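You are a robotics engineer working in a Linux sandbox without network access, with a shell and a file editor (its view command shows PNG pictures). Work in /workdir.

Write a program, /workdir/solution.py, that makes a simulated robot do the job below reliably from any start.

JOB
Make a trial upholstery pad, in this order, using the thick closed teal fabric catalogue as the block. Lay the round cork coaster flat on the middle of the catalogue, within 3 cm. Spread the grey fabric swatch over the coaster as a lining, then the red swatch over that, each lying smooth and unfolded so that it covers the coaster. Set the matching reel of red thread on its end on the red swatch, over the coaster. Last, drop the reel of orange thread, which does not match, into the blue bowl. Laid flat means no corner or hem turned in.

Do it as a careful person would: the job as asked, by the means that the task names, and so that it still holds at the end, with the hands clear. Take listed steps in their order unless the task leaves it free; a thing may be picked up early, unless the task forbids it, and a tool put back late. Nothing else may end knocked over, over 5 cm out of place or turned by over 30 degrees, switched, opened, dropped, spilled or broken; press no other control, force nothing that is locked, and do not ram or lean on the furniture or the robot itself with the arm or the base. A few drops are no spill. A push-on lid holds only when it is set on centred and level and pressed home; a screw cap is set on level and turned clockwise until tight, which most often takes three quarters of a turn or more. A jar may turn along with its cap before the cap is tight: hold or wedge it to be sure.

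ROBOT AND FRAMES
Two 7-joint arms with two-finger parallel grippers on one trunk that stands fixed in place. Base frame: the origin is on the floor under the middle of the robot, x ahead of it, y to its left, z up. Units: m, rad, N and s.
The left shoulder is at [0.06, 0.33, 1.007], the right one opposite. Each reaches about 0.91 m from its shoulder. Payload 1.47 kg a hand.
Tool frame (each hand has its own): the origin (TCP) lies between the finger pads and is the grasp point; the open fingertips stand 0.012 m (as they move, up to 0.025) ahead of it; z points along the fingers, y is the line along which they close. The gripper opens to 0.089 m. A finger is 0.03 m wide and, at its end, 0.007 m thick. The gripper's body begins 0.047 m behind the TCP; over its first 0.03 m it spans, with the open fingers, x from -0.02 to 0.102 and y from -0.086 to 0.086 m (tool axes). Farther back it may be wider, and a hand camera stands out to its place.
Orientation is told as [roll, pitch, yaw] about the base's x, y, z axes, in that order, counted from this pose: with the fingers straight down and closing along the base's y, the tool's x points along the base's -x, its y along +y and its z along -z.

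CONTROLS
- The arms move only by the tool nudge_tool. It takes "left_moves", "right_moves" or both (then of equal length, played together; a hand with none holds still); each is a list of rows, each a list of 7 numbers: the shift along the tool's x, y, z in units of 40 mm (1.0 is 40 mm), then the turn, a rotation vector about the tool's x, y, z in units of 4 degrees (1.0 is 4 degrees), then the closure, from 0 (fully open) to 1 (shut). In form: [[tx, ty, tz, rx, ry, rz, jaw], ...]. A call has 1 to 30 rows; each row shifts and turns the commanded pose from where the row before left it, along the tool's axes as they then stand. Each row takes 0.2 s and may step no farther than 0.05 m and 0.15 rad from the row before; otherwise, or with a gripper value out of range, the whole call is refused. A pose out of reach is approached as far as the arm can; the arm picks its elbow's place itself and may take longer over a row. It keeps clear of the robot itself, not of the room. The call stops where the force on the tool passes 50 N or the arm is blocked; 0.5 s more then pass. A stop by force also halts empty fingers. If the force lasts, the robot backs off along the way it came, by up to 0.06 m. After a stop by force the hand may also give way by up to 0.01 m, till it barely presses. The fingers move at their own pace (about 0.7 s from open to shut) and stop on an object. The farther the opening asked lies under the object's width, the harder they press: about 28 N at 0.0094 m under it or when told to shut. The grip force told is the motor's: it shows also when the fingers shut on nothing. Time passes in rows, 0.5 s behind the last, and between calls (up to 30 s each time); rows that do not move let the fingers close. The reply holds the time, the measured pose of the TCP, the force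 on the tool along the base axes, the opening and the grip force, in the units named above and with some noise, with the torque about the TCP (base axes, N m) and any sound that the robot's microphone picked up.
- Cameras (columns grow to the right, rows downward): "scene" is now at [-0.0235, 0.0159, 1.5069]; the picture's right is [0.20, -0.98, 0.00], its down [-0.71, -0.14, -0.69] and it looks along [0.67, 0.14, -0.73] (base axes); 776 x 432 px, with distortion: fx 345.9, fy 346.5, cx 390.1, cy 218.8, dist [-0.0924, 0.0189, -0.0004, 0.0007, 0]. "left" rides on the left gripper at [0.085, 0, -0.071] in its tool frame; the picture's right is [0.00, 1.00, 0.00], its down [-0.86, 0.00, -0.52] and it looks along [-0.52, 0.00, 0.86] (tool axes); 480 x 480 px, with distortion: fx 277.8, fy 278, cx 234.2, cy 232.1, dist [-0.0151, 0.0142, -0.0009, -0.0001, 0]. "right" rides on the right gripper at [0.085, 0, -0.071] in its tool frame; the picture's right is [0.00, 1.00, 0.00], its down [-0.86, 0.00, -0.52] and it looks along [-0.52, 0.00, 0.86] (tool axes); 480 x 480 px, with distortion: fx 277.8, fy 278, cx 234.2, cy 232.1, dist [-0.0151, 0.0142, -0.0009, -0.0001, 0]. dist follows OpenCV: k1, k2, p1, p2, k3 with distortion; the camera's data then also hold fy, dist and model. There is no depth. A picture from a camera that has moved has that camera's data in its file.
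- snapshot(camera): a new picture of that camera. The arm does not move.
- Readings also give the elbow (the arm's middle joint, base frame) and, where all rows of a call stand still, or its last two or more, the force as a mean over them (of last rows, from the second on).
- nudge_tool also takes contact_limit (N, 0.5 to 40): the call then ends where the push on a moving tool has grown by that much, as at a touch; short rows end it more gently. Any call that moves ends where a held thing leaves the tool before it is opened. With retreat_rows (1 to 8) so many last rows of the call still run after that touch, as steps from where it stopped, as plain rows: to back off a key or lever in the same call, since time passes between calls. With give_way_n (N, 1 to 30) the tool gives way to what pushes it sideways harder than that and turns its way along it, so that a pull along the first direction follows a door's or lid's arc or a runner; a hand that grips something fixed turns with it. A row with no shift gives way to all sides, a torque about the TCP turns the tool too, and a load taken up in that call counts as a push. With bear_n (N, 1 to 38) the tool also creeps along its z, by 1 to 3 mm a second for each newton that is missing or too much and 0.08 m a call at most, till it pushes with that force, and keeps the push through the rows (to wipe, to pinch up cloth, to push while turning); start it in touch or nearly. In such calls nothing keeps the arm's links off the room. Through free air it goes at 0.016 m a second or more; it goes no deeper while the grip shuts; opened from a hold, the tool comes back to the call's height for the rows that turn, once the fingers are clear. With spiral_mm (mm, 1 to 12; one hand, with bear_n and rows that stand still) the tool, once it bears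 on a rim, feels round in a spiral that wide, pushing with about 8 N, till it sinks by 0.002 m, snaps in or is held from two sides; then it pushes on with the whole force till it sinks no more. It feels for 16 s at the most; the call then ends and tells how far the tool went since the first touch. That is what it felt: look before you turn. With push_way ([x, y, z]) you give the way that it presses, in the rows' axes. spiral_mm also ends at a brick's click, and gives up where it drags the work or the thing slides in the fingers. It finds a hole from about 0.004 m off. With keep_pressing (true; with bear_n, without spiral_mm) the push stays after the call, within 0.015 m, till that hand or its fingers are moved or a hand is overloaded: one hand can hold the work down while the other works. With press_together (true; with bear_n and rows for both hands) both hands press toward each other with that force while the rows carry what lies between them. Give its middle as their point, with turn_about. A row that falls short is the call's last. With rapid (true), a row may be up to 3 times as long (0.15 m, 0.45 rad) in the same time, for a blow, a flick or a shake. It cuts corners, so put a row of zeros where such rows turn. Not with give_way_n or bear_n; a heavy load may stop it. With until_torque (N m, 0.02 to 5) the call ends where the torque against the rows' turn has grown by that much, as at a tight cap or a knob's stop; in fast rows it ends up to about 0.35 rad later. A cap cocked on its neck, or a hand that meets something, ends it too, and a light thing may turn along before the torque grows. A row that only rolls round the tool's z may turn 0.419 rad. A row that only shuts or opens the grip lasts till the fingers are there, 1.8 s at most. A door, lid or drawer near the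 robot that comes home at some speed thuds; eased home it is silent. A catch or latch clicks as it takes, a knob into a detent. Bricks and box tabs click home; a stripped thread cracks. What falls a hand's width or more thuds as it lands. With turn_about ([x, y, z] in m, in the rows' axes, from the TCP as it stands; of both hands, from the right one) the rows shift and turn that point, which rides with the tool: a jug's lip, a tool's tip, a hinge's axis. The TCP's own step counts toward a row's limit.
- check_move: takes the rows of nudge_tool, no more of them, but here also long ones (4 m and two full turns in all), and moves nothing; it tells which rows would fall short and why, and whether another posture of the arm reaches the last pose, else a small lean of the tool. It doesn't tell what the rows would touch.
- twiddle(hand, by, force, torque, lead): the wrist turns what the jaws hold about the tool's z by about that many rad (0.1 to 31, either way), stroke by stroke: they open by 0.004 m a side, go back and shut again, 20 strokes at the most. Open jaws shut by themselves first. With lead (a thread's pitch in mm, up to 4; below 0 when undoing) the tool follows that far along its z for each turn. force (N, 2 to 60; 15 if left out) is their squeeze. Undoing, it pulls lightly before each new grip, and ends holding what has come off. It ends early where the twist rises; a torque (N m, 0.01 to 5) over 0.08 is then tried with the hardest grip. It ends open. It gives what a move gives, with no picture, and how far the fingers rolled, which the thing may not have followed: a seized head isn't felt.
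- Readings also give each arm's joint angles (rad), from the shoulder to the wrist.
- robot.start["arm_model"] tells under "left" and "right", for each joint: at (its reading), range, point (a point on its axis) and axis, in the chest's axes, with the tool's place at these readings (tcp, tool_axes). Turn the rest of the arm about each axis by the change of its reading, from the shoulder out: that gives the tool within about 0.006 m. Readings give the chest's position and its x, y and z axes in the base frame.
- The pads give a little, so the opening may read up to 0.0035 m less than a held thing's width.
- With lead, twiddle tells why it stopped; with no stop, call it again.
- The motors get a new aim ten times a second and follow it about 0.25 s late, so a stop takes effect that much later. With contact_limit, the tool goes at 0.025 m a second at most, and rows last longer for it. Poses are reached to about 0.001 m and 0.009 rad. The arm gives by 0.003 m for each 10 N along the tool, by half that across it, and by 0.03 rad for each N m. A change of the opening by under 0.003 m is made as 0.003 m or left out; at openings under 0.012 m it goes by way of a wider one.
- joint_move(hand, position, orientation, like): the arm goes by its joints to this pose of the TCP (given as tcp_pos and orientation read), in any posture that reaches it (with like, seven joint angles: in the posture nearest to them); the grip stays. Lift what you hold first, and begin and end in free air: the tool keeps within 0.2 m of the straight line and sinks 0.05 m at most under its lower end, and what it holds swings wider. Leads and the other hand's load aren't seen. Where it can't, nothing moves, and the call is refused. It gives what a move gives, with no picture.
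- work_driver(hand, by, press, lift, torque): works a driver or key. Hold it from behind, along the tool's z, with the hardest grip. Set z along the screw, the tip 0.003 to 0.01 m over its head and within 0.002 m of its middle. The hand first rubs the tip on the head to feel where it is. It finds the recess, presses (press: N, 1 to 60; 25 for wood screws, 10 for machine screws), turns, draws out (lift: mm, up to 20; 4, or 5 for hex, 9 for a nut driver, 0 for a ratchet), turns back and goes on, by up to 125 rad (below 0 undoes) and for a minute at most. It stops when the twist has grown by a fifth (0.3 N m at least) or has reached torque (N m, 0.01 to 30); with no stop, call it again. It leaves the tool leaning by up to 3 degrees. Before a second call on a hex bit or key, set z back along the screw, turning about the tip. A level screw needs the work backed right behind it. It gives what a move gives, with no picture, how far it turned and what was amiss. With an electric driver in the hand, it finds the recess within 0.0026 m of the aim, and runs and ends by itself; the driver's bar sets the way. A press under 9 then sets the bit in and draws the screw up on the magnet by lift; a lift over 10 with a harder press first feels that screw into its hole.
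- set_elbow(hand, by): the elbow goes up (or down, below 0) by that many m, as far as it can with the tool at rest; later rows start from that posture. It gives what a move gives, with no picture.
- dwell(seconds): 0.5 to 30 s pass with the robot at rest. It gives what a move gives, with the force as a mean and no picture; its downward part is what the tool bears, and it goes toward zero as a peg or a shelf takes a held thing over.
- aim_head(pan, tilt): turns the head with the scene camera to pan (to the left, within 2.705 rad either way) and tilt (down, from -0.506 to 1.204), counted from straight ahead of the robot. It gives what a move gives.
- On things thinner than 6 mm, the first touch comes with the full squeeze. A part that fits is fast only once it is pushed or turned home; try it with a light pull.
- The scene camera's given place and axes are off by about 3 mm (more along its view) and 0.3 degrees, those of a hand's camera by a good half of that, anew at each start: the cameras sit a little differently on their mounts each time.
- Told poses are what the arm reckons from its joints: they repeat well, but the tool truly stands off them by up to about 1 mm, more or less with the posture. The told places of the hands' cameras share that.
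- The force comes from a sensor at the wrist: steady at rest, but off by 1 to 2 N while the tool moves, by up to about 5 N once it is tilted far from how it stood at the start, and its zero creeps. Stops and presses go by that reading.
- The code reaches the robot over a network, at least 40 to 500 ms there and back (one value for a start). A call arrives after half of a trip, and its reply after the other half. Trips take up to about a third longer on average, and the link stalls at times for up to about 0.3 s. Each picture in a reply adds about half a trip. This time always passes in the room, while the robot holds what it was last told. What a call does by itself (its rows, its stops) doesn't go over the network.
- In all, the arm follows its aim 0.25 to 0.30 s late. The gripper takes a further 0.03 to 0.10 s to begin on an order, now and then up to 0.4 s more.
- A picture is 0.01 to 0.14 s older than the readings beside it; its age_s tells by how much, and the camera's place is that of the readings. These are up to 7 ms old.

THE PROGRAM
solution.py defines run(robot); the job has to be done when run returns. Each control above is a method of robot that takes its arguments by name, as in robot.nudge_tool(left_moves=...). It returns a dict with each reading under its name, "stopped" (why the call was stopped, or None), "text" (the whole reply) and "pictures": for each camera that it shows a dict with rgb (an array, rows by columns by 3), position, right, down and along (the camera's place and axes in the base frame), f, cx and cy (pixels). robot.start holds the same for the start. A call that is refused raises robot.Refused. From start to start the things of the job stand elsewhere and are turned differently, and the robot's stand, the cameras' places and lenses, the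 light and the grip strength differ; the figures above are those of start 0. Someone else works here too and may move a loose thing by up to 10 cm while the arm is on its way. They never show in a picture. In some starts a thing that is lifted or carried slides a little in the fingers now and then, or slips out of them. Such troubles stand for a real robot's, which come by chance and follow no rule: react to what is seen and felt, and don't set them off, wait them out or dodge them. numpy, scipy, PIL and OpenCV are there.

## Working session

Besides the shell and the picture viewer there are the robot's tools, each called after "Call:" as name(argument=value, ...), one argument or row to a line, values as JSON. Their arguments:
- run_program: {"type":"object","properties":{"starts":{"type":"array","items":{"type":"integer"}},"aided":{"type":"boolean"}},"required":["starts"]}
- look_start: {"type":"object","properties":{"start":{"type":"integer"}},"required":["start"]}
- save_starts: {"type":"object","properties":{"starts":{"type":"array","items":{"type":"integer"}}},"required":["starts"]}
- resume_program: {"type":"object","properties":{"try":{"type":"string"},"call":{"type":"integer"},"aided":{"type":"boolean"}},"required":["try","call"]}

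Start 0 reads:
t: 0.0
left_tcp_pos: [0.4131, 0.2091, 1.0927]
left_orientation: [0.0, -0.002, 0.0]
left_contact_force: [0.0, 0.0, 0.0]
left_ft_torque: [0.0, 0.0, 0.0]
left_width: 0.0888
left_gripper_force: 0.1
left_joint angles: [1.494, -0.62, -0.829, 2.009, -0.443, 1.58, -2.379]
left_elbow: [0.0879, 0.474, 1.2659]
right_tcp_pos: [0.3787, -0.1004, 1.1428]
right_orientation: [0.0, 0.0, -0.002]
right_contact_force: [0.0, 0.0, 0.0]
right_ft_torque: [0.0, 0.0, 0.0]
right_width: 0.0888
right_gripper_force: 0.0
right_joint angles: [0.833, -0.262, -0.171, 1.805, -0.044, 1.595, -2.473]
right_elbow: [0.0491, -0.355, 1.3028]
chest position: [0.0001, -0.0001, 1.0071]
chest axes: [[1.0, 0.0, 0.0], [0.0, 1.0, 0.0], [0.0, 0.0, 1.0]]
head pan, tilt: [0.201, 0.812]
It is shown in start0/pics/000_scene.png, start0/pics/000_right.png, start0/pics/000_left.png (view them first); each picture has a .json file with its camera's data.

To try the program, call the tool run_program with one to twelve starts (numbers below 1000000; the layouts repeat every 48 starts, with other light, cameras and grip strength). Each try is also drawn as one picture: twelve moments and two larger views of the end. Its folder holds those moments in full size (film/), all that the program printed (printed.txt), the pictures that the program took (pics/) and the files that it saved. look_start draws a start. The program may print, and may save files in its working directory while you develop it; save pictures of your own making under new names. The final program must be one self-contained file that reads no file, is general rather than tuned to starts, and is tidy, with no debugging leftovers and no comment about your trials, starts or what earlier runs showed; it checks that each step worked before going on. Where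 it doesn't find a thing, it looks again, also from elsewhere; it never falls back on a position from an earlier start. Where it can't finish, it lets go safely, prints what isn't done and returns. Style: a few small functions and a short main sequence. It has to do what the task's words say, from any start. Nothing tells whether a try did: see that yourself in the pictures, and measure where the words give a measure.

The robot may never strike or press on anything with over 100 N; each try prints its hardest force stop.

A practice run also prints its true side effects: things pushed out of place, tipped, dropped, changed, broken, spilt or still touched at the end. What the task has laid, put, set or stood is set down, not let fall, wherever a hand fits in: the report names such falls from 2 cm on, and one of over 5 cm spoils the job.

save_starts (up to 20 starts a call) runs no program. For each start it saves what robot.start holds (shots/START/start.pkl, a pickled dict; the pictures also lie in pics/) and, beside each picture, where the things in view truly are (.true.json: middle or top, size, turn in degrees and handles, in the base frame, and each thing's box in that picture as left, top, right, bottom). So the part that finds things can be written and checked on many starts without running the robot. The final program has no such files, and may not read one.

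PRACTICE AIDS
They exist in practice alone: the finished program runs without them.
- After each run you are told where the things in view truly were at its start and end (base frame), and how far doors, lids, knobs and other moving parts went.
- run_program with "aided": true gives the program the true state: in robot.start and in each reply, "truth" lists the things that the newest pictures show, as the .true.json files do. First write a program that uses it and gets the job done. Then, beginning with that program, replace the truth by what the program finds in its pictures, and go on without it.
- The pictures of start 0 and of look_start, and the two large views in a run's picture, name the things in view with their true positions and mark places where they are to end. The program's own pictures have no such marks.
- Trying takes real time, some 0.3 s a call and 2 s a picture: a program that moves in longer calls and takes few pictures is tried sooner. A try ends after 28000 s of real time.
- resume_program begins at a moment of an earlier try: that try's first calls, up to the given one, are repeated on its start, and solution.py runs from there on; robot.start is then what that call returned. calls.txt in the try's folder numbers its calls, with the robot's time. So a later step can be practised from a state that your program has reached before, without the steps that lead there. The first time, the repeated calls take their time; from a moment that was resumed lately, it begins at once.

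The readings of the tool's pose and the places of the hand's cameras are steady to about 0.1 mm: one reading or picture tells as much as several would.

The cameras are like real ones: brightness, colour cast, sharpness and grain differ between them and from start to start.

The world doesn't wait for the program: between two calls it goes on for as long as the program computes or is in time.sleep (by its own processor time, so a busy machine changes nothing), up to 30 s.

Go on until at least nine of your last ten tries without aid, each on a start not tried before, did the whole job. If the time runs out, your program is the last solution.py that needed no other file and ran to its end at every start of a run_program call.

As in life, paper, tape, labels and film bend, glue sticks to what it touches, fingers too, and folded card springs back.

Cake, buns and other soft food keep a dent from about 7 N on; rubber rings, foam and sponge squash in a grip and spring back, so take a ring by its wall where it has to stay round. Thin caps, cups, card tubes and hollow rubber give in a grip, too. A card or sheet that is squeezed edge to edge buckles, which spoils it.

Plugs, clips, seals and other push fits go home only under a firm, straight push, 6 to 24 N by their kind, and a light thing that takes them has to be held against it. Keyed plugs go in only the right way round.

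```bash
cd /workdir; ls -laR . | head -50; cat start0/pics/*.json; nproc; free -g; python3 -c "import cv2, numpy, scipy; print(cv2.__version__, numpy.__version__, scipy.__version__)"; pip list 2>/dev/null
```

```text
.:
total 16
drwxr-xr-x  4 agent agent 4096 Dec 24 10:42 .
drwxr-xr-x 22 root  root  4096 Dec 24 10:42 ..
drwxr-xr-x  2 agent agent 4096 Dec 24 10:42 pics
drwxr-xr-x  3 agent agent 4096 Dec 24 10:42 start0

./pics:
total 8
drwxr-xr-x 2 agent agent 4096 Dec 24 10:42 .
drwxr-xr-x 4 agent agent 4096 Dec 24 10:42 ..

./start0:
total 12
drwxr-xr-x 3 agent agent 4096 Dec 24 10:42 .
drwxr-xr-x 4 agent agent 4096 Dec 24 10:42 ..
drwxr-xr-x 2 agent agent 4096 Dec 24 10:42 pics

./start0/pics:
total 1152
drwxr-xr-x 2 agent agent   4096 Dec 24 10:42 .
drwxr-xr-x 3 agent agent   4096 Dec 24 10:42 ..
-rw-r--r-- 1 agent agent    276 Jan  1  1970 000_left.json
-rw-r--r-- 1 agent agent 311854 Jan  1  1970 000_left.png
-rw-r--r-- 1 agent agent    276 Jan  1  1970 000_right.json
-rw-r--r-- 1 agent agent 337994 Jan  1  1970 000_right.png
-rw-r--r-- 1 agent agent    274 Jan  1  1970 000_scene.json
-rw-r--r-- 1 agent agent 501001 Jan  1  1970 000_scene.png
{"position": [0.3274, 0.2094, 1.1623], "right": [-0.0025, 1.0, -0.0001], "down": [0.8556, 0.0023, 0.5177], "along": [0.5177, 0.0012, -0.8556], "f": 277.8, "cx": 234.2, "cy": 232.1, "fy": 278.0, "dist": [-0.0151, 0.0142, -0.0009, -0.0001, 0], "model": "radial", "age_s": 0.032}{"position": [0.2933, -0.1003, 1.2128], "right": [0.0005, 1.0, 0.0009], "down": [0.8559, -0.0009, 0.5172], "along": [0.5172, 0.0004, -0.8559], "f": 277.8, "cx": 234.2, "cy": 232.1, "fy": 278.0, "dist": [-0.0151, 0.0142, -0.0009, -0.0001, 0], "model": "radial", "age_s": 0.027}{"position": [-0.0235, 0.0159, 1.5069], "right": [0.1992, -0.98, 0.0], "down": [-0.7114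, -0.1446, -0.6877], "along": [0.6739, 0.137, -0.726], "f": 345.9, "cx": 390.1, "cy": 218.8, "fy": 346.5, "dist": [-0.0924, 0.0189, -0.0004, 0.0007, 0], "model": "radial", "age_s": 0.022}2
               total        used        free      shared  buff/cache   available
Mem:               3           0           3           0           0           3
Swap:              0           0           0
4.12.0 2.3.5 1.16.1
```

View /workdir/start0/pics/000_scene.png

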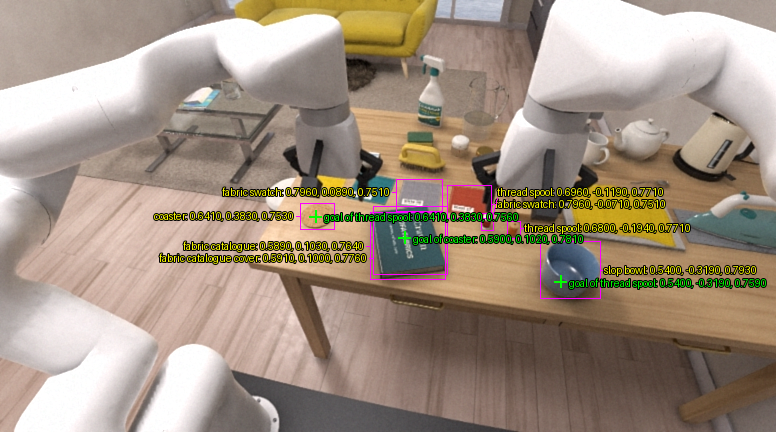

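View /workdir/start0/pics/000_right.png

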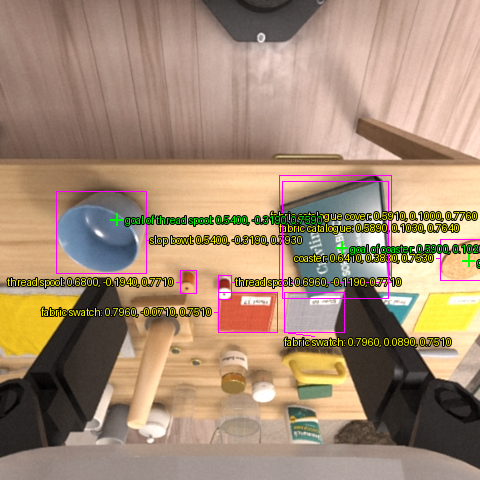

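View /workdir/start0/pics/000_left.png

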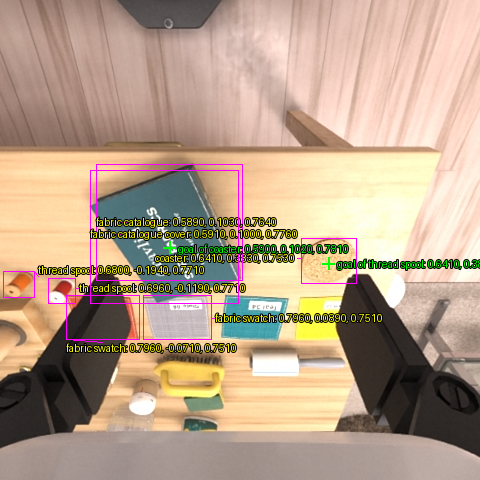

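Call:
save_starts(
  starts=[0,1,2,3,4,5,6,7,8,9,10,11,12,13,14,15,16,17,18,19],
)

```text
shots/0: start.pkl, pics/000_scene.true.json, pics/000_right.true.json, pics/000_left.true.json
shots/1: start.pkl, pics/000_scene.true.json, pics/000_right.true.json, pics/000_left.true.json
shots/2: start.pkl, pics/000_scene.true.json, pics/000_right.true.json, pics/000_left.true.json
shots/3: start.pkl, pics/000_scene.true.json, pics/000_right.true.json, pics/000_left.true.json
shots/4: start.pkl, pics/000_scene.true.json, pics/000_right.true.json, pics/000_left.true.json
shots/5: start.pkl, pics/000_scene.true.json, pics/000_right.true.json, pics/000_left.true.json
shots/6: start.pkl, pics/000_scene.true.json, pics/000_right.true.json, pics/000_left.true.json
shots/7: start.pkl, pics/000_scene.true.json, pics/000_right.true.json, pics/000_left.true.json
shots/8: start.pkl, pics/000_scene.true.json, pics/000_right.true.json, pics/000_left.true.json
shots/9: start.pkl, pics/000_scene.true.json, pics/000_right.true.json, pics/000_left.true.json
shots/10: start.pkl, pics/000_scene.true.json, pics/000_right.true.json, pics/000_left.true.json
shots/11: start.pkl, pics/000_scene.true.json, pics/000_right.true.json, pics/000_left.true.json
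shots/12: start.pkl, pics/000_scene.true.json, pics/000_right.true.json, pics/000_left.true.json
shots/13: start.pkl, pics/000_scene.true.json, pics/000_right.true.json, pics/000_left.true.json
shots/14: start.pkl, pics/000_scene.true.json, pics/000_right.true.json, pics/000_left.true.json
shots/15: start.pkl, pics/000_scene.true.json, pics/000_right.true.json, pics/000_left.true.json
shots/16: start.pkl, pics/000_scene.true.json, pics/000_right.true.json, pics/000_left.true.json
shots/17: start.pkl, pics/000_scene.true.json, pics/000_right.true.json, pics/000_left.true.json
shots/18: start.pkl, pics/000_scene.true.json, pics/000_right.true.json, pics/000_left.true.json
shots/19: start.pkl, pics/000_scene.true.json, pics/000_right.true.json, pics/000_left.true.json
```

Call:
look_start(
  start=1,
)

```text
t: 0.0
left_tcp_pos: [0.3931, 0.2444, 1.1198]
left_orientation: [0.0, -0.002, 0.0]
left_contact_force: [0.0, 0.0, 0.0]
left_ft_torque: [0.0, 0.0, 0.0]
left_width: 0.0888
left_gripper_force: 0.1
left_joint angles: [1.485, -0.75, -0.766, 1.988, -0.501, 1.724, -2.353]
left_elbow: [0.0819, 0.5049, 1.2471]
right_tcp_pos: [0.4308, -0.1709, 1.0638]
right_orientation: [0.0, -0.002, -0.002]
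right_contact_force: [0.0, 0.0, 0.0]
right_ft_torque: [0.0, 0.0, 0.0]
right_width: 0.0888
right_gripper_force: 0.1
right_joint angles: [1.452, -0.431, -0.852, 2.019, -0.325, 1.424, -2.442]
right_elbow: [0.0883, -0.4251, 1.2881]
chest position: [0.0001, -0.0, 1.0069]
chest axes: [[1.0, -0.0002, 0.0], [0.0002, 1.0, 0.0], [0.0, 0.0, 1.0]]
head pan, tilt: [0.115, 0.778]
pictures: runs/002_start1/pics/000_scene.png, runs/002_start1/pics/000_right.png, runs/002_start1/pics/000_left.png
```

```bash
cd /workdir; ls -R shots/0; cat shots/0/pics/000_scene.true.json; echo; python3 -c "
import pickle
d=pickle.load(open('shots/0/start.pkl','rb'))
for k,v in d.items():
    if k=='pictures':
        for c,p in v.items(): print(c,{a:(b.shape if a=='rgb' else b) for a,b in p.items()})
    else: print(k,repr(v))
"
```

```text
shots/0:
pics
start.pkl

shots/0/pics:
000_left.json
000_left.png
000_left.true.json
000_right.json
000_right.png
000_right.true.json
000_scene.json
000_scene.png
000_scene.true.json
{"time_s": 0.0, "things": [{"name": "coaster", "centre": [0.641, 0.383, 0.753], "size": [0.1, 0.1, 0.006], "yaw": 28.0, "tilt": 0, "foot_top_z": [0.75, 0.756], "box": [300, 203, 334, 229]}, {"name": "fabric catalogue", "centre": [0.589, 0.103, 0.764], "size": [0.22, 0.173, 0.028], "yaw": -160.0, "tilt": 0, "foot_top_z": [0.75, 0.778], "box": [370, 212, 445, 279]}, {"name": "fabric swatch", "centre": [0.796, 0.089, 0.751], "corners": [[0.862, 0.026, 0.751], [0.858, 0.155, 0.751], [0.729, 0.153, 0.751], [0.733, 0.024, 0.751]], "top_z": 0.752, "own_corners": [[0.729, 0.153, 0.751], [0.733, 0.024, 0.751], [0.862, 0.026, 0.751], [0.858, 0.155, 0.751]], "lies_open": 1.0, "box": [396, 179, 442, 211]}, {"name": "coaster", "top": [0.641, 0.383, 0.756], "size": [0.08, 0.08], "yaw": 28.0}, {"name":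 "fabric swatch", "centre": [0.796, -0.071, 0.751], "corners": [[0.863, -0.009, 0.751], [0.734, -0.002, 0.752], [0.728, -0.132, 0.751], [0.857, -0.139, 0.751]], "top_z": 0.752, "own_corners": [[0.734, -0.002, 0.752], [0.728, -0.132, 0.751], [0.857, -0.139, 0.751], [0.863, -0.009, 0.751]], "lies_open": 1.0, "box": [447, 185, 491, 218]}, {"name": "thread spool", "centre": [0.696, -0.119, 0.771], "size": [0.028, 0.028, 0.043], "yaw": 113.0, "tilt": 0, "foot_top_z": [0.75, 0.793], "box": [481, 213, 493, 230]}, {"name": "thread spool", "centre": [0.68, -0.194, 0.771], "size": [0.028, 0.028, 0.043], "yaw": -163.0, "tilt": 0, "foot_top_z": [0.75, 0.793], "box": [507, 221, 520, 238]}, {"name": "slop bowl", "centre": [0.54, -0.319, 0.793], "size": [0.13, 0.127, 0.085], "yaw": -142.0, "tilt": 0, "foot_top_z": [0.75, 0.835], "box": [540, 241, 600, 298]}, {"name": "fabric catalogue cover", "centre": [0.591, 0.1, 0.776], "handles": [[0.619, 0.024, 0.776]], "moves": "turns", "axis": [-0.94, -0.34, 0.0], "pivot": [0.562, 0.179, 0.776], "now": -0.0, "shut_open": [0.0, 178.0], "box": [373, 206, 447, 274]}]}
stopped None
text 't: 0.0\nleft_tcp_pos: [0.4131, 0.2091, 1.0927]\nleft_orientation: [0.0, -0.002, 0.0]\nleft_contact_force: [0.0, 0.0, 0.0]\nleft_ft_torque: [0.0, 0.0, 0.0]\nleft_width: 0.0888\nleft_gripper_force: 0.1\nleft_joint angles: [1.494, -0.62, -0.829, 2.009, -0.443, 1.58, -2.379]\nleft_elbow: [0.0879, 0.474, 1.2659]\nright_tcp_pos: [0.3787, -0.1004, 1.1428]\nright_orientation: [0.0, 0.0, -0.002]\nright_contact_force: [0.0, 0.0, 0.0]\nright_ft_torque: [0.0, 0.0, 0.0]\nright_width: 0.0888\nright_gripper_force: 0.0\nright_joint angles: [0.833, -0.262, -0.171, 1.805, -0.044, 1.595, -2.473]\nright_elbow: [0.0491, -0.355, 1.3028]\nchest position: [0.0001, -0.0001, 1.0071]\nchest axes: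 [[1.0, 0.0, 0.0], [0.0, 1.0, 0.0], [0.0, 0.0, 1.0]]\nhead pan, tilt: [0.201, 0.812]'
t 0.0
left_tcp_pos [0.4131, 0.2091, 1.0927]
left_orientation [0.0, -0.002, 0.0]
left_contact_force [0.0, 0.0, 0.0]
left_ft_torque [0.0, 0.0, 0.0]
left_width 0.0888
left_gripper_force 0.1
left_joint angles [1.494, -0.62, -0.829, 2.009, -0.443, 1.58, -2.379]
left_elbow [0.0879, 0.474, 1.2659]
right_tcp_pos [0.3787, -0.1004, 1.1428]
right_orientation [0.0, 0.0, -0.002]
right_contact_force [0.0, 0.0, 0.0]
right_ft_torque [0.0, 0.0, 0.0]
right_width 0.0888
right_gripper_force 0.0
right_joint angles [0.833, -0.262, -0.171, 1.805, -0.044, 1.595, -2.473]
right_elbow [0.0491, -0.355, 1.3028]
chest position [0.0001, -0.0001, 1.0071]
chest axes [[1.0, 0.0, 0.0], [0.0, 1.0, 0.0], [0.0, 0.0, 1.0]]
head pan, tilt [0.201, 0.812]
scene {'position': array([-0.0235,  0.0159,  1.5069]), 'right': array([ 0.1992, -0.98  ,  0.    ]), 'down': array([-0.7114, -0.1446, -0.6877]), 'along': array([ 0.6739,  0.137 , -0.726 ]), 'f': 345.9, 'cx': 390.1, 'cy': 218.8, 'fy': 346.5, 'dist': array([-0.0924,  0.0189, -0.0004,  0.0007,  0.    ]), 'model': 'radial', 'age_s': 0.022, 'rgb': (432, 776, 3)}
right {'position': array([ 0.2933, -0.1003,  1.2128]), 'right': array([5.e-04, 1.e+00, 9.e-04]), 'down': array([ 0.8559, -0.0009,  0.5172]), 'along': array([ 5.172e-01,  4.000e-04, -8.559e-01]), 'f': 277.8, 'cx': 234.2, 'cy': 232.1, 'fy': 278.0, 'dist': array([-0.0151,  0.0142, -0.0009, -0.0001,  0.    ]), 'model': 'radial', 'age_s': 0.027, 'rgb': (480, 480, 3)}
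left {'position': array([0.3274, 0.2094, 1.1623]), 'right': array([-2.5e-03,  1.0e+00, -1.0e-04]), 'down': array([0.8556, 0.0023, 0.5177]), 'along': array([ 0.5177,  0.0012, -0.8556]), 'f': 277.8, 'cx': 234.2, 'cy': 232.1, 'fy': 278.0, 'dist': array([-0.0151,  0.0142, -0.0009, -0.0001,  0.    ]), 'model': 'radial', 'age_s': 0.032, 'rgb': (480, 480, 3)}
arm_model {'left': {'at': [1.49313, -0.61942, -0.82903, 2.0094, -0.44296, 1.57917, -2.37836], 'range': [[-3.05433, 3.05433], [-2.02458, 2.05949], [-3.05433, 3.05433], [-0.05236, 3.15905], [-3.05433, 3.05433], [-1.65806, 3.10669], [-3.05433, 3.05433]], 'point': [[0.06, 0.33, 0.0], [0.06, 0.33, 0.0], [0.0468, 0.4996, 0.2386], [0.0876, 0.4738, 0.2592], [0.3578, 0.2617, 0.3324], [0.3578, 0.2617, 0.3324], [0.4128, 0.2092, 0.2355]], 'axis': [[0.0, 0.0, -1.0], [0.997, 0.0775, 0.0], [0.045, -0.5787, -0.8143], [0.627, 0.6509, -0.428], [-0.7232, 0.6906, -0.0093], [0.6906, 0.7232, 0.0007], [-0.0011, 0.0001, 1.0]], 'slides': [False, False, False, False, False, False, False], 'tcp': [0.413, 0.2092, 0.0857], 'tool_axes': [[-1.0, -0.0008, -0.0011], [-0.0008, 1.0, -0.0001], [0.0011, -0.0001, -1.0]]}, 'right': {'at': [0.8327, -0.2625, -0.17104, 1.8045, -0.04398, 1.59506, -2.47313], 'range': [[-3.05433, 3.05433], [-2.02458, 2.05949], [-3.05433, 3.05433], [-0.05236, 3.15905], [-3.05433, 3.05433], [-1.65806, 3.10669], [-3.05433, 3.05433]], 'point': [[0.06, -0.33, 0.0], [0.06, -0.33, 0.0], [0.0088, -0.3862, 0.283], [0.0491, -0.3553, 0.2964], [0.3188, -0.1476, 0.3824], [0.3188, -0.1476, 0.3824], [0.3786, -0.1005, 0.2855]], 'axis': [[0.0, 0.0, 1.0], [-0.7397, 0.6729, 0.0], [-0.1746, -0.192, 0.9657], [-0.6183, 0.7847, 0.0442], [0.7859, 0.6179, 0.0251], [-0.6181, 0.7861, 0.0003], [0.0005, 0.0008, -1.0]], 'slides': [False, False, False, False, False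, False, False], 'tcp': [0.3787, -0.1004, 0.1357], 'tool_axes': [[-1.0, 0.0022, -0.0005], [0.0022, 1.0, 0.0008], [0.0005, 0.0008, -1.0]]}}
```

View /workdir/shots/0/pics/000_scene.png

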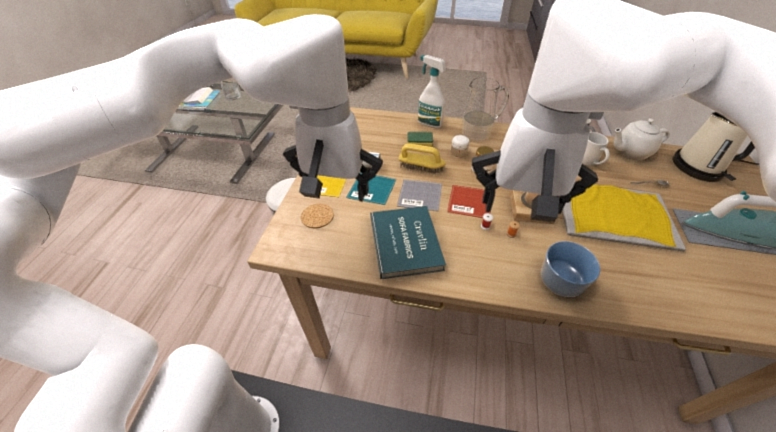

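```bash
cd /workdir; mkdir -p tools view; cat > tools/mont.py <<'E'
import sys, cv2, numpy as np
def mont(paths, out, cols, scale=1.0, crop=None, labels=None):
    ims=[]
    for i,p in enumerate(paths):
        im=cv2.imread(p) if isinstance(p,str) else p.copy()
        if crop: im=im[crop[1]:crop[3],crop[0]:crop[2]]
        im=cv2.resize(im,None,fx=scale,fy=scale,interpolation=cv2.INTER_CUBIC if scale>1 else cv2.INTER_AREA)
        lab=labels[i] if labels else (p if isinstance(p,str) else str(i))
        cv2.putText(im,str(lab)[-40:],(3,14),0,0.45,(0,0,0),3);cv2.putText(im,str(lab)[-40:],(3,14),0,0.45,(0,255,255),1)
        ims.append(im)
    h=max(i.shape[0] for i in ims);w=max(i.shape[1] for i in ims)
    rows=(len(ims)+cols-1)//cols
    M=np.zeros((rows*h,cols*w,3),np.uint8)
    for i,im in enumerate(ims):
        M[i//cols*h:i//cols*h+im.shape[0],i%cols*w:i%cols*w+im.shape[1]]=im
    cv2.imwrite(out,M)
if __name__=='__main__':
    mont(sys.argv[4:],sys.argv[1],int(sys.argv[2]),float(sys.argv[3]))
E
python3 tools/mont.py view/m1.jpg 2 1 shots/{1,2,3,4,5,6}/pics/000_scene.png
python3 - <<'E'
import json,pickle
for s in range(20):
    seen={}
    for c in ['scene','left','right']:
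        for t in json.load(open(f'/workdir/shots/{s}/pics/000_{c}.true.json'))['things']:
            if 'centre' in t: seen[(t['name'],tuple(t['centre']))]=t
    print(s, ' | '.join(f"{k[0].split()[-1]} {k[1]} {t.get('yaw','')}" for k,t in sorted(seen.items()) if 'cover' not in k[0]))
E
```

```text
0 coaster (0.641, 0.383, 0.753) 28.0 | catalogue (0.589, 0.103, 0.764) -160.0 | swatch (0.796, -0.071, 0.751)  | swatch (0.796, 0.089, 0.751)  | bowl (0.54, -0.319, 0.793) -142.0 | spool (0.68, -0.194, 0.771) -163.0 | spool (0.696, -0.119, 0.771) 113.0
1 coaster (0.464, 0.333, 0.753) 51.0 | catalogue (0.509, 0.04, 0.764) 4.0 | swatch (0.746, -0.071, 0.751)  | swatch (0.746, 0.089, 0.751)  | bowl (0.451, -0.433, 0.793) -170.0 | block (0.75, -0.26, 0.769) -86.0 | leg (0.75, -0.26, 0.879) -86.0 | spool (0.48, -0.146, 0.771) 84.0 | spool (0.623, -0.195, 0.771) -170.0
2 coaster (0.544, 0.41, 0.753) -28.0 | catalogue (0.658, 0.021, 0.764) -91.0 | swatch (0.846, -0.021, 0.751)  | swatch (0.846, 0.139, 0.751)  | bowl (0.619, -0.493, 0.793) -159.0 | spool (0.576, -0.253, 0.771) -138.0 | spool (0.655, -0.287, 0.771) -177.0
3 coaster (0.552, 0.323, 0.753) 71.0 | catalogue (0.547, 0.047, 0.764) 124.0 | swatch (0.796, -0.021, 0.751)  | swatch (0.796, 0.139, 0.751)  | bowl (0.615, -0.463, 0.793) -83.0 | spool (0.459, -0.324, 0.771) -14.0 | spool (0.652, -0.207, 0.771) 132.0
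4 coaster (0.559, 0.408, 0.753) -94.0 | catalogue (0.505, 0.144, 0.764) -76.0 | swatch (0.746, -0.121, 0.751)  | swatch (0.746, 0.039, 0.751)  | bowl (0.469, -0.495, 0.793) 80.0 | spool (0.426, -0.358, 0.771) 81.0 | spool (0.541, -0.255, 0.771) 114.0
5 coaster (0.643, 0.293, 0.753) -49.0 | catalogue (0.581, -0.08, 0.764) -64.0 | swatch (0.846, -0.121, 0.751)  | swatch (0.846, 0.039, 0.751)  | bowl (0.558, -0.515, 0.793) 97.0 | spool (0.64, -0.358, 0.771) 117.0 | spool (0.746, -0.205, 0.771) -121.0
6 coaster (0.623, 0.451, 0.753) -83.0 | catalogue (0.554, 0.243, 0.764) 77.0 | swatch (0.796, -0.071, 0.751)  | swatch (0.796, 0.089, 0.751)  | bowl (0.592, -0.487, 0.793) 132.0 | spool (0.464, -0.158, 0.771) -93.0 | spool (0.704, -0.253, 0.771) -29.0
7 coaster (0.663, 0.301, 0.753) 46.0 | catalogue (0.572, -0.091, 0.764) -91.0 | swatch (0.846, -0.071, 0.751)  | swatch (0.846, 0.089, 0.751)  | bowl (0.594, -0.496, 0.793) -147.0 | spool (0.586, -0.368, 0.771) -175.0 | spool (0.697, -0.107, 0.771) -76.0
8 coaster (0.705, 0.432, 0.753) -30.0 | catalogue (0.637, 0.142, 0.764) -95.0 | swatch (0.846, -0.071, 0.751)  | swatch (0.846, 0.089, 0.751)  | bowl (0.665, -0.297, 0.793) -169.0 | spool (0.535, -0.229, 0.771) -139.0 | spool (0.582, -0.13, 0.771) 29.0
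9 coaster (0.472, 0.295, 0.753) 172.0 | catalogue (0.483, 0.025, 0.764) 79.0 | swatch (0.746, -0.071, 0.751)  | swatch (0.746, 0.089, 0.751)  | bowl (0.463, -0.338, 0.793) -171.0 | spool (0.542, -0.157, 0.771) 52.0 | spool (0.638, -0.241, 0.771) -55.0
10 coaster (0.711, 0.282, 0.753) -87.0 | catalogue (0.595, 0.049, 0.764) -90.0 | swatch (0.846, -0.071, 0.751)  | swatch (0.846, 0.089, 0.751)  | bowl (0.608, -0.479, 0.793) 131.0 | spool (0.505, -0.251, 0.771) -31.0 | spool (0.554, -0.311, 0.771) -132.0
11 coaster (0.66, 0.389, 0.753) 87.0 | catalogue (0.575, -0.053, 0.764) -176.0 | swatch (0.846, -0.121, 0.751)  | swatch (0.846, 0.039, 0.751)  | bowl (0.58, -0.426, 0.793) 27.0 | spool (0.619, -0.298, 0.771) -30.0 | spool (0.72, -0.382, 0.771) -88.0
12 coaster (0.621, 0.377, 0.753) 51.0 | catalogue (0.599, -0.044, 0.764) 3.0 | swatch (0.846, -0.121, 0.751)  | swatch (0.846, 0.039, 0.751)  | bowl (0.575, -0.595, 0.793) -74.0 | spool (0.546, -0.295, 0.771) -83.0 | spool (0.754, -0.273, 0.771) 8.0
13 coaster (0.548, 0.523, 0.753) -77.0 | catalogue (0.472, 0.097, 0.764) 179.0 | swatch (0.746, -0.021, 0.751)  | swatch (0.746, 0.139, 0.751)  | bowl (0.525, -0.514, 0.793) 54.0 | spool (0.499, -0.077, 0.771) 67.0 | spool (0.642, -0.082, 0.771) -131.0
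14 coaster (0.489, 0.301, 0.753) 132.0 | catalogue (0.497, 0.068, 0.764) 135.0 | swatch (0.746, -0.021, 0.751)  | swatch (0.746, 0.139, 0.751)  | bowl (0.516, -0.535, 0.793) 156.0 | block (0.75, -0.21, 0.769) -86.0 | leg (0.75, -0.21, 0.879) -86.0 | spool (0.441, -0.271, 0.771) -30.0 | spool (0.451, -0.125, 0.771) 176.0
15 coaster (0.28, 0.565, 0.753) 134.0 | catalogue (0.471, 0.449, 0.764) -31.0 | swatch (0.535, 0.662, 0.751)  | swatch (0.648, 0.548, 0.751)  | bowl (0.807, 0.107, 0.793) 171.0 | spool (0.377, 0.337, 0.771) 26.0 | spool (0.578, 0.246, 0.771) -45.0
16 coaster (0.583, 0.29, 0.753) -127.0 | catalogue (0.519, -0.074, 0.764) -75.0 | swatch (0.796, -0.121, 0.751)  | swatch (0.796, 0.039, 0.751)  | bowl (0.56, -0.465, 0.793) -39.0 | spool (0.482, -0.29, 0.771) -104.0 | spool (0.599, -0.262, 0.771) -164.0
17 coaster (0.631, 0.46, 0.753) -89.0 | catalogue (0.582, 0.279, 0.764) -3.0 | swatch (0.796, -0.021, 0.751)  | swatch (0.796, 0.139, 0.751)  | bowl (0.602, -0.279, 0.793) -146.0 | spool (0.472, 0.014, 0.771) 7.0 | spool (0.592, -0.128, 0.771) 96.0
18 coaster (0.56, 0.315, 0.753) -57.0 | catalogue (0.587, -0.089, 0.764) 13.0 | swatch (0.796, -0.121, 0.751)  | swatch (0.796, 0.039, 0.751)  | bowl (0.553, -0.359, 0.793) -11.0 | spool (0.612, -0.234, 0.771) -36.0 | spool (0.693, -0.319, 0.771) -123.0
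19 coaster (0.541, 0.187, 0.753) -146.0 | catalogue (0.621, -0.177, 0.764) 16.0 | swatch (0.846, -0.121, 0.751)  | swatch (0.846, 0.039, 0.751)  | bowl (0.615, -0.636, 0.793) 82.0 | spool (0.518, -0.411, 0.771) -176.0 | spool (0.673, -0.493, 0.771) 96.0
```

View /workdir/view/m1.jpg

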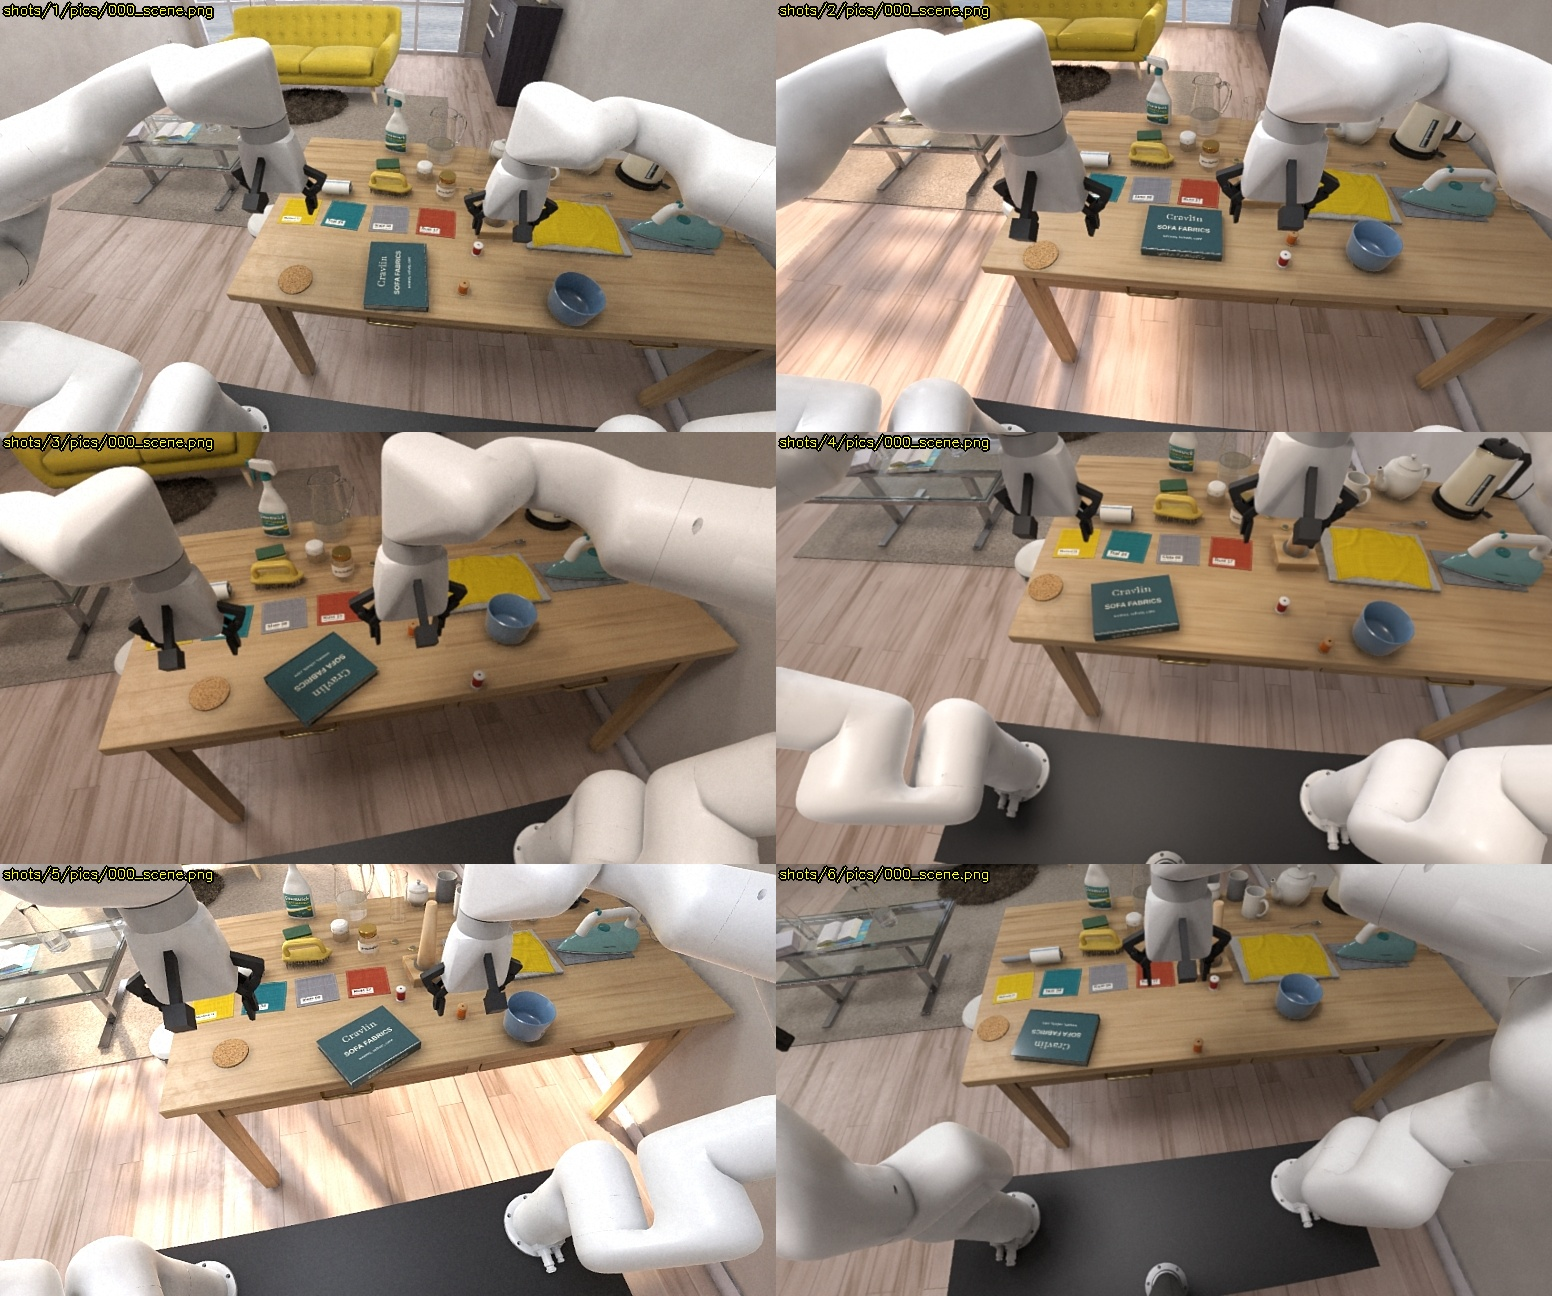

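Call:
save_starts(
  starts=[20,21,22,23,24,25,26,27,28,29,30,31,32,33,34,35,36,37,38,39],
)

```text
shots/20: start.pkl, pics/000_scene.true.json, pics/000_right.true.json, pics/000_left.true.json
shots/21: start.pkl, pics/000_scene.true.json, pics/000_right.true.json, pics/000_left.true.json
shots/22: start.pkl, pics/000_scene.true.json, pics/000_right.true.json, pics/000_left.true.json
shots/23: start.pkl, pics/000_scene.true.json, pics/000_right.true.json, pics/000_left.true.json
shots/24: start.pkl, pics/000_scene.true.json, pics/000_right.true.json, pics/000_left.true.json
shots/25: start.pkl, pics/000_scene.true.json, pics/000_right.true.json, pics/000_left.true.json
shots/26: start.pkl, pics/000_scene.true.json, pics/000_right.true.json, pics/000_left.true.json
shots/27: start.pkl, pics/000_scene.true.json, pics/000_right.true.json, pics/000_left.true.json
shots/28: start.pkl, pics/000_scene.true.json, pics/000_right.true.json, pics/000_left.true.json
shots/29: start.pkl, pics/000_scene.true.json, pics/000_right.true.json, pics/000_left.true.json
shots/30: start.pkl, pics/000_scene.true.json, pics/000_right.true.json, pics/000_left.true.json
shots/31: start.pkl, pics/000_scene.true.json, pics/000_right.true.json, pics/000_left.true.json
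shots/32: start.pkl, pics/000_scene.true.json, pics/000_right.true.json, pics/000_left.true.json
shots/33: start.pkl, pics/000_scene.true.json, pics/000_right.true.json, pics/000_left.true.json
shots/34: start.pkl, pics/000_scene.true.json, pics/000_right.true.json, pics/000_left.true.json
shots/35: start.pkl, pics/000_scene.true.json, pics/000_right.true.json, pics/000_left.true.json
shots/36: start.pkl, pics/000_scene.true.json, pics/000_right.true.json, pics/000_left.true.json
shots/37: start.pkl, pics/000_scene.true.json, pics/000_right.true.json, pics/000_left.true.json
shots/38: start.pkl, pics/000_scene.true.json, pics/000_right.true.json, pics/000_left.true.json
shots/39: start.pkl, pics/000_scene.true.json, pics/000_right.true.json, pics/000_left.true.json
```

Call:
save_starts(
  starts=[40,41,42,43,44,45,46,47],
)

```text
shots/40: start.pkl, pics/000_scene.true.json, pics/000_right.true.json, pics/000_left.true.json
shots/41: start.pkl, pics/000_scene.true.json, pics/000_right.true.json, pics/000_left.true.json
shots/42: start.pkl, pics/000_scene.true.json, pics/000_right.true.json, pics/000_left.true.json
shots/43: start.pkl, pics/000_scene.true.json, pics/000_right.true.json, pics/000_left.true.json
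shots/44: start.pkl, pics/000_scene.true.json, pics/000_right.true.json, pics/000_left.true.json
shots/45: start.pkl, pics/000_scene.true.json, pics/000_right.true.json, pics/000_left.true.json
shots/46: start.pkl, pics/000_scene.true.json, pics/000_right.true.json, pics/000_left.true.json
shots/47: start.pkl, pics/000_scene.true.json, pics/000_right.true.json, pics/000_left.true.json
```

```bash
cd /workdir; python3 - <<'E'
import json,pickle,numpy as np
import sys; sys.path.insert(0,'tools')
from mont import mont
for s in range(20,48):
    seen={}
    for c in ['scene','left','right']:
        for t in json.load(open(f'/workdir/shots/{s}/pics/000_{c}.true.json'))['things']:
            if 'centre' in t: seen[(t['name'],tuple(t['centre']))]=t
    d=pickle.load(open(f'shots/{s}/start.pkl','rb'))
    print(s, ' | '.join(f"{k[0].split()[-1][:4]} {k[1][0]:.2f},{k[1][1]:.2f}" for k,t in sorted(seen.items()) if 'cover' not in k[0]), d['chest position'][2], sorted(set(k[1][2] for k in seen if 'coaster' in k[0])))
sizes=set()
for s in range(48):
    for t in json.load(open(f'/workdir/shots/{s}/pics/000_scene.true.json'))['things']:
        if 'size' in t: sizes.add((t['name'],tuple(t['size']),tuple(t.get('foot_top_z',[]))))
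print(sizes)
mont([f'shots/{s}/pics/000_scene.png' for s in range(7,48)],'view/m2.jpg',6,0.42,labels=list(range(7,48)))
E
```

```text
20 coas 0.65,0.32 | cata 0.54,0.10 | swat 0.80,-0.07 | swat 0.80,0.09 | bowl 0.52,-0.56 | spoo 0.54,-0.26 | spoo 0.70,-0.25 1.007 [0.753]
21 coas 0.56,0.35 | cata 0.53,-0.02 | swat 0.80,-0.07 | swat 0.80,0.09 | bowl 0.62,-0.33 | spoo 0.48,-0.23 | spoo 0.70,-0.21 1.0072 [0.753]
22 coas 0.47,0.39 | cata 0.50,0.15 | swat 0.75,-0.02 | swat 0.75,0.14 | bowl 0.51,-0.49 | spoo 0.45,-0.10 | spoo 0.64,-0.17 1.0071 [0.753]
23 coas 0.56,0.47 | cata 0.56,0.05 | swat 0.80,-0.07 | swat 0.80,0.09 | bowl 0.53,-0.37 | spoo 0.69,-0.27 | spoo 0.70,-0.14 1.007 [0.753]
24 coas 0.50,0.35 | cata 0.49,-0.08 | swat 0.75,-0.12 | swat 0.75,0.04 | bowl 0.46,-0.56 | leg 0.75,-0.31 | spoo 0.42,-0.38 | spoo 0.56,-0.37 1.0069 [0.753]
25 coas 0.50,0.42 | cata 0.50,0.05 | swat 0.75,-0.02 | swat 0.75,0.14 | bowl 0.45,-0.39 | spoo 0.41,-0.24 | spoo 0.58,-0.12 1.0071 [0.753]
26 coas 0.57,0.35 | cata 0.54,0.07 | swat 0.80,-0.07 | swat 0.80,0.09 | bowl 0.58,-0.50 | spoo 0.58,-0.21 | spoo 0.64,-0.13 1.007 [0.753]
27 coas 0.63,0.32 | cata 0.55,0.03 | swat 0.80,-0.07 | swat 0.80,0.09 | bowl 0.57,-0.47 | spoo 0.47,-0.25 | spoo 0.62,-0.33 1.0069 [0.753]
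28 coas 0.66,0.39 | cata 0.57,0.15 | swat 0.80,-0.12 | swat 0.80,0.04 | bowl 0.62,-0.25 | spoo 0.46,-0.38 | spoo 0.50,-0.23 1.007 [0.753]
29 coas 0.63,0.16 | cata 0.55,-0.08 | swat 0.80,-0.12 | swat 0.80,0.04 | bowl 0.51,-0.62 | spoo 0.56,-0.24 | spoo 0.65,-0.30 1.0071 [0.753]
30 coas 0.46,0.45 | cata 0.58,0.02 | swat 0.75,-0.02 | swat 0.75,0.14 | bowl 0.57,-0.44 | spoo 0.41,-0.06 | spoo 0.56,-0.23 1.0071 [0.753]
31 coas 0.61,0.25 | cata 0.58,0.04 | swat 0.80,-0.07 | swat 0.80,0.09 | bowl 0.53,-0.47 | spoo 0.48,-0.28 | spoo 0.59,-0.29 1.0067 [0.753]
32 coas 0.61,0.44 | cata 0.55,0.06 | swat 0.80,-0.07 | swat 0.80,0.09 | bowl 0.59,-0.52 | spoo 0.50,-0.12 | spoo 0.60,-0.22 1.0072 [0.753]
33 coas 0.63,0.41 | cata 0.55,0.04 | swat 0.80,-0.07 | swat 0.80,0.09 | bowl 0.55,-0.56 | spoo 0.48,-0.12 | spoo 0.61,-0.15 1.0069 [0.753]
34 coas 0.52,0.38 | cata 0.59,-0.05 | swat 0.80,-0.12 | swat 0.80,0.04 | bowl 0.58,-0.58 | spoo 0.56,-0.39 | spoo 0.69,-0.36 1.007 [0.753]
35 coas 0.65,0.36 | cata 0.62,-0.04 | swat 0.80,-0.07 | swat 0.80,0.09 | bowl 0.57,-0.45 | spoo 0.51,-0.24 | spoo 0.69,-0.19 1.0069 [0.753]
36 coas 0.46,0.42 | cata 0.47,0.14 | swat 0.75,-0.02 | swat 0.75,0.14 | bowl 0.51,-0.28 | leg 0.75,-0.21 | spoo 0.57,-0.13 | spoo 0.62,-0.07 1.0071 [0.753]
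37 coas 0.63,0.38 | cata 0.56,0.06 | swat 0.80,-0.07 | swat 0.80,0.09 | bowl 0.60,-0.47 | spoo 0.45,-0.16 | spoo 0.70,-0.26 1.0068 [0.753]
38 coas 0.55,0.27 | cata 0.61,-0.10 | swat 0.80,-0.07 | swat 0.80,0.09 | bowl 0.57,-0.56 | leg 0.80,-0.26 | spoo 0.46,-0.38 | spoo 0.50,-0.29 1.0069 [0.753]
39 coas 0.65,0.31 | cata 0.53,0.06 | swat 0.80,-0.07 | swat 0.80,0.09 | bowl 0.51,-0.41 | spoo 0.47,-0.20 | spoo 0.74,-0.16 1.007 [0.753]
40 coas 0.58,0.34 | cata 0.56,0.04 | swat 0.85,-0.02 | swat 0.85,0.14 | bowl 0.60,-0.53 | spoo 0.51,-0.20 | spoo 0.56,-0.33 1.0069 [0.753]
41 coas 0.57,0.28 | cata 0.54,-0.05 | swat 0.75,-0.12 | swat 0.75,0.04 | bowl 0.56,-0.47 | leg 0.75,-0.31 | spoo 0.42,-0.47 | spoo 0.54,-0.27 1.007 [0.753]
42 coas 0.59,0.15 | cata 0.67,-0.10 | swat 0.85,-0.07 | swat 0.85,0.09 | bowl 0.62,-0.49 | spoo 0.51,-0.14 | spoo 0.59,-0.30 1.007 [0.753]
43 coas 0.59,0.40 | cata 0.47,0.01 | swat 0.75,-0.07 | swat 0.75,0.09 | bowl 0.54,-0.47 | bloc 0.75,-0.26 | leg 0.75,-0.26 | spoo 0.45,-0.33 | spoo 0.54,-0.27 1.007 [0.753]
44 coas 0.71,0.37 | cata 0.61,0.09 | swat 0.85,-0.02 | swat 0.85,0.14 | bowl 0.56,-0.51 | spoo 0.65,-0.17 | spoo 0.75,-0.25 1.0069 [0.753]
45 coas 0.54,0.29 | cata 0.53,-0.06 | swat 0.75,-0.12 | swat 0.75,0.04 | bowl 0.48,-0.65 | spoo 0.41,-0.32 | spoo 0.53,-0.24 1.007 [0.753]
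46 coas 0.65,0.27 | cata 0.54,-0.01 | swat 0.80,-0.12 | swat 0.80,0.04 | bowl 0.56,-0.52 | leg 0.80,-0.31 | spoo 0.46,-0.24 | spoo 0.70,-0.10 1.007 [0.753]
47 coas 0.49,0.45 | cata 0.54,0.09 | swat 0.75,-0.07 | swat 0.75,0.09 | bowl 0.47,-0.33 | spoo 0.43,-0.16 | spoo 0.62,-0.32 1.0069 [0.753]
{('coaster', (0.1, 0.1, 0.006), (0.75, 0.756)), ('spare sofa leg', (0.059, 0.059, 0.217), (0.77, 0.987)), ('spare corner block', (0.12, 0.12, 0.038), (0.75, 0.788)), ('fabric catalogue', (0.22, 0.173, 0.028), (0.75, 0.778)), ('slop bowl', (0.13, 0.127, 0.085), (0.75, 0.835)), ('coaster', (0.08, 0.08), ()), ('thread spool', (0.028, 0.028, 0.043), (0.75, 0.793))}
```

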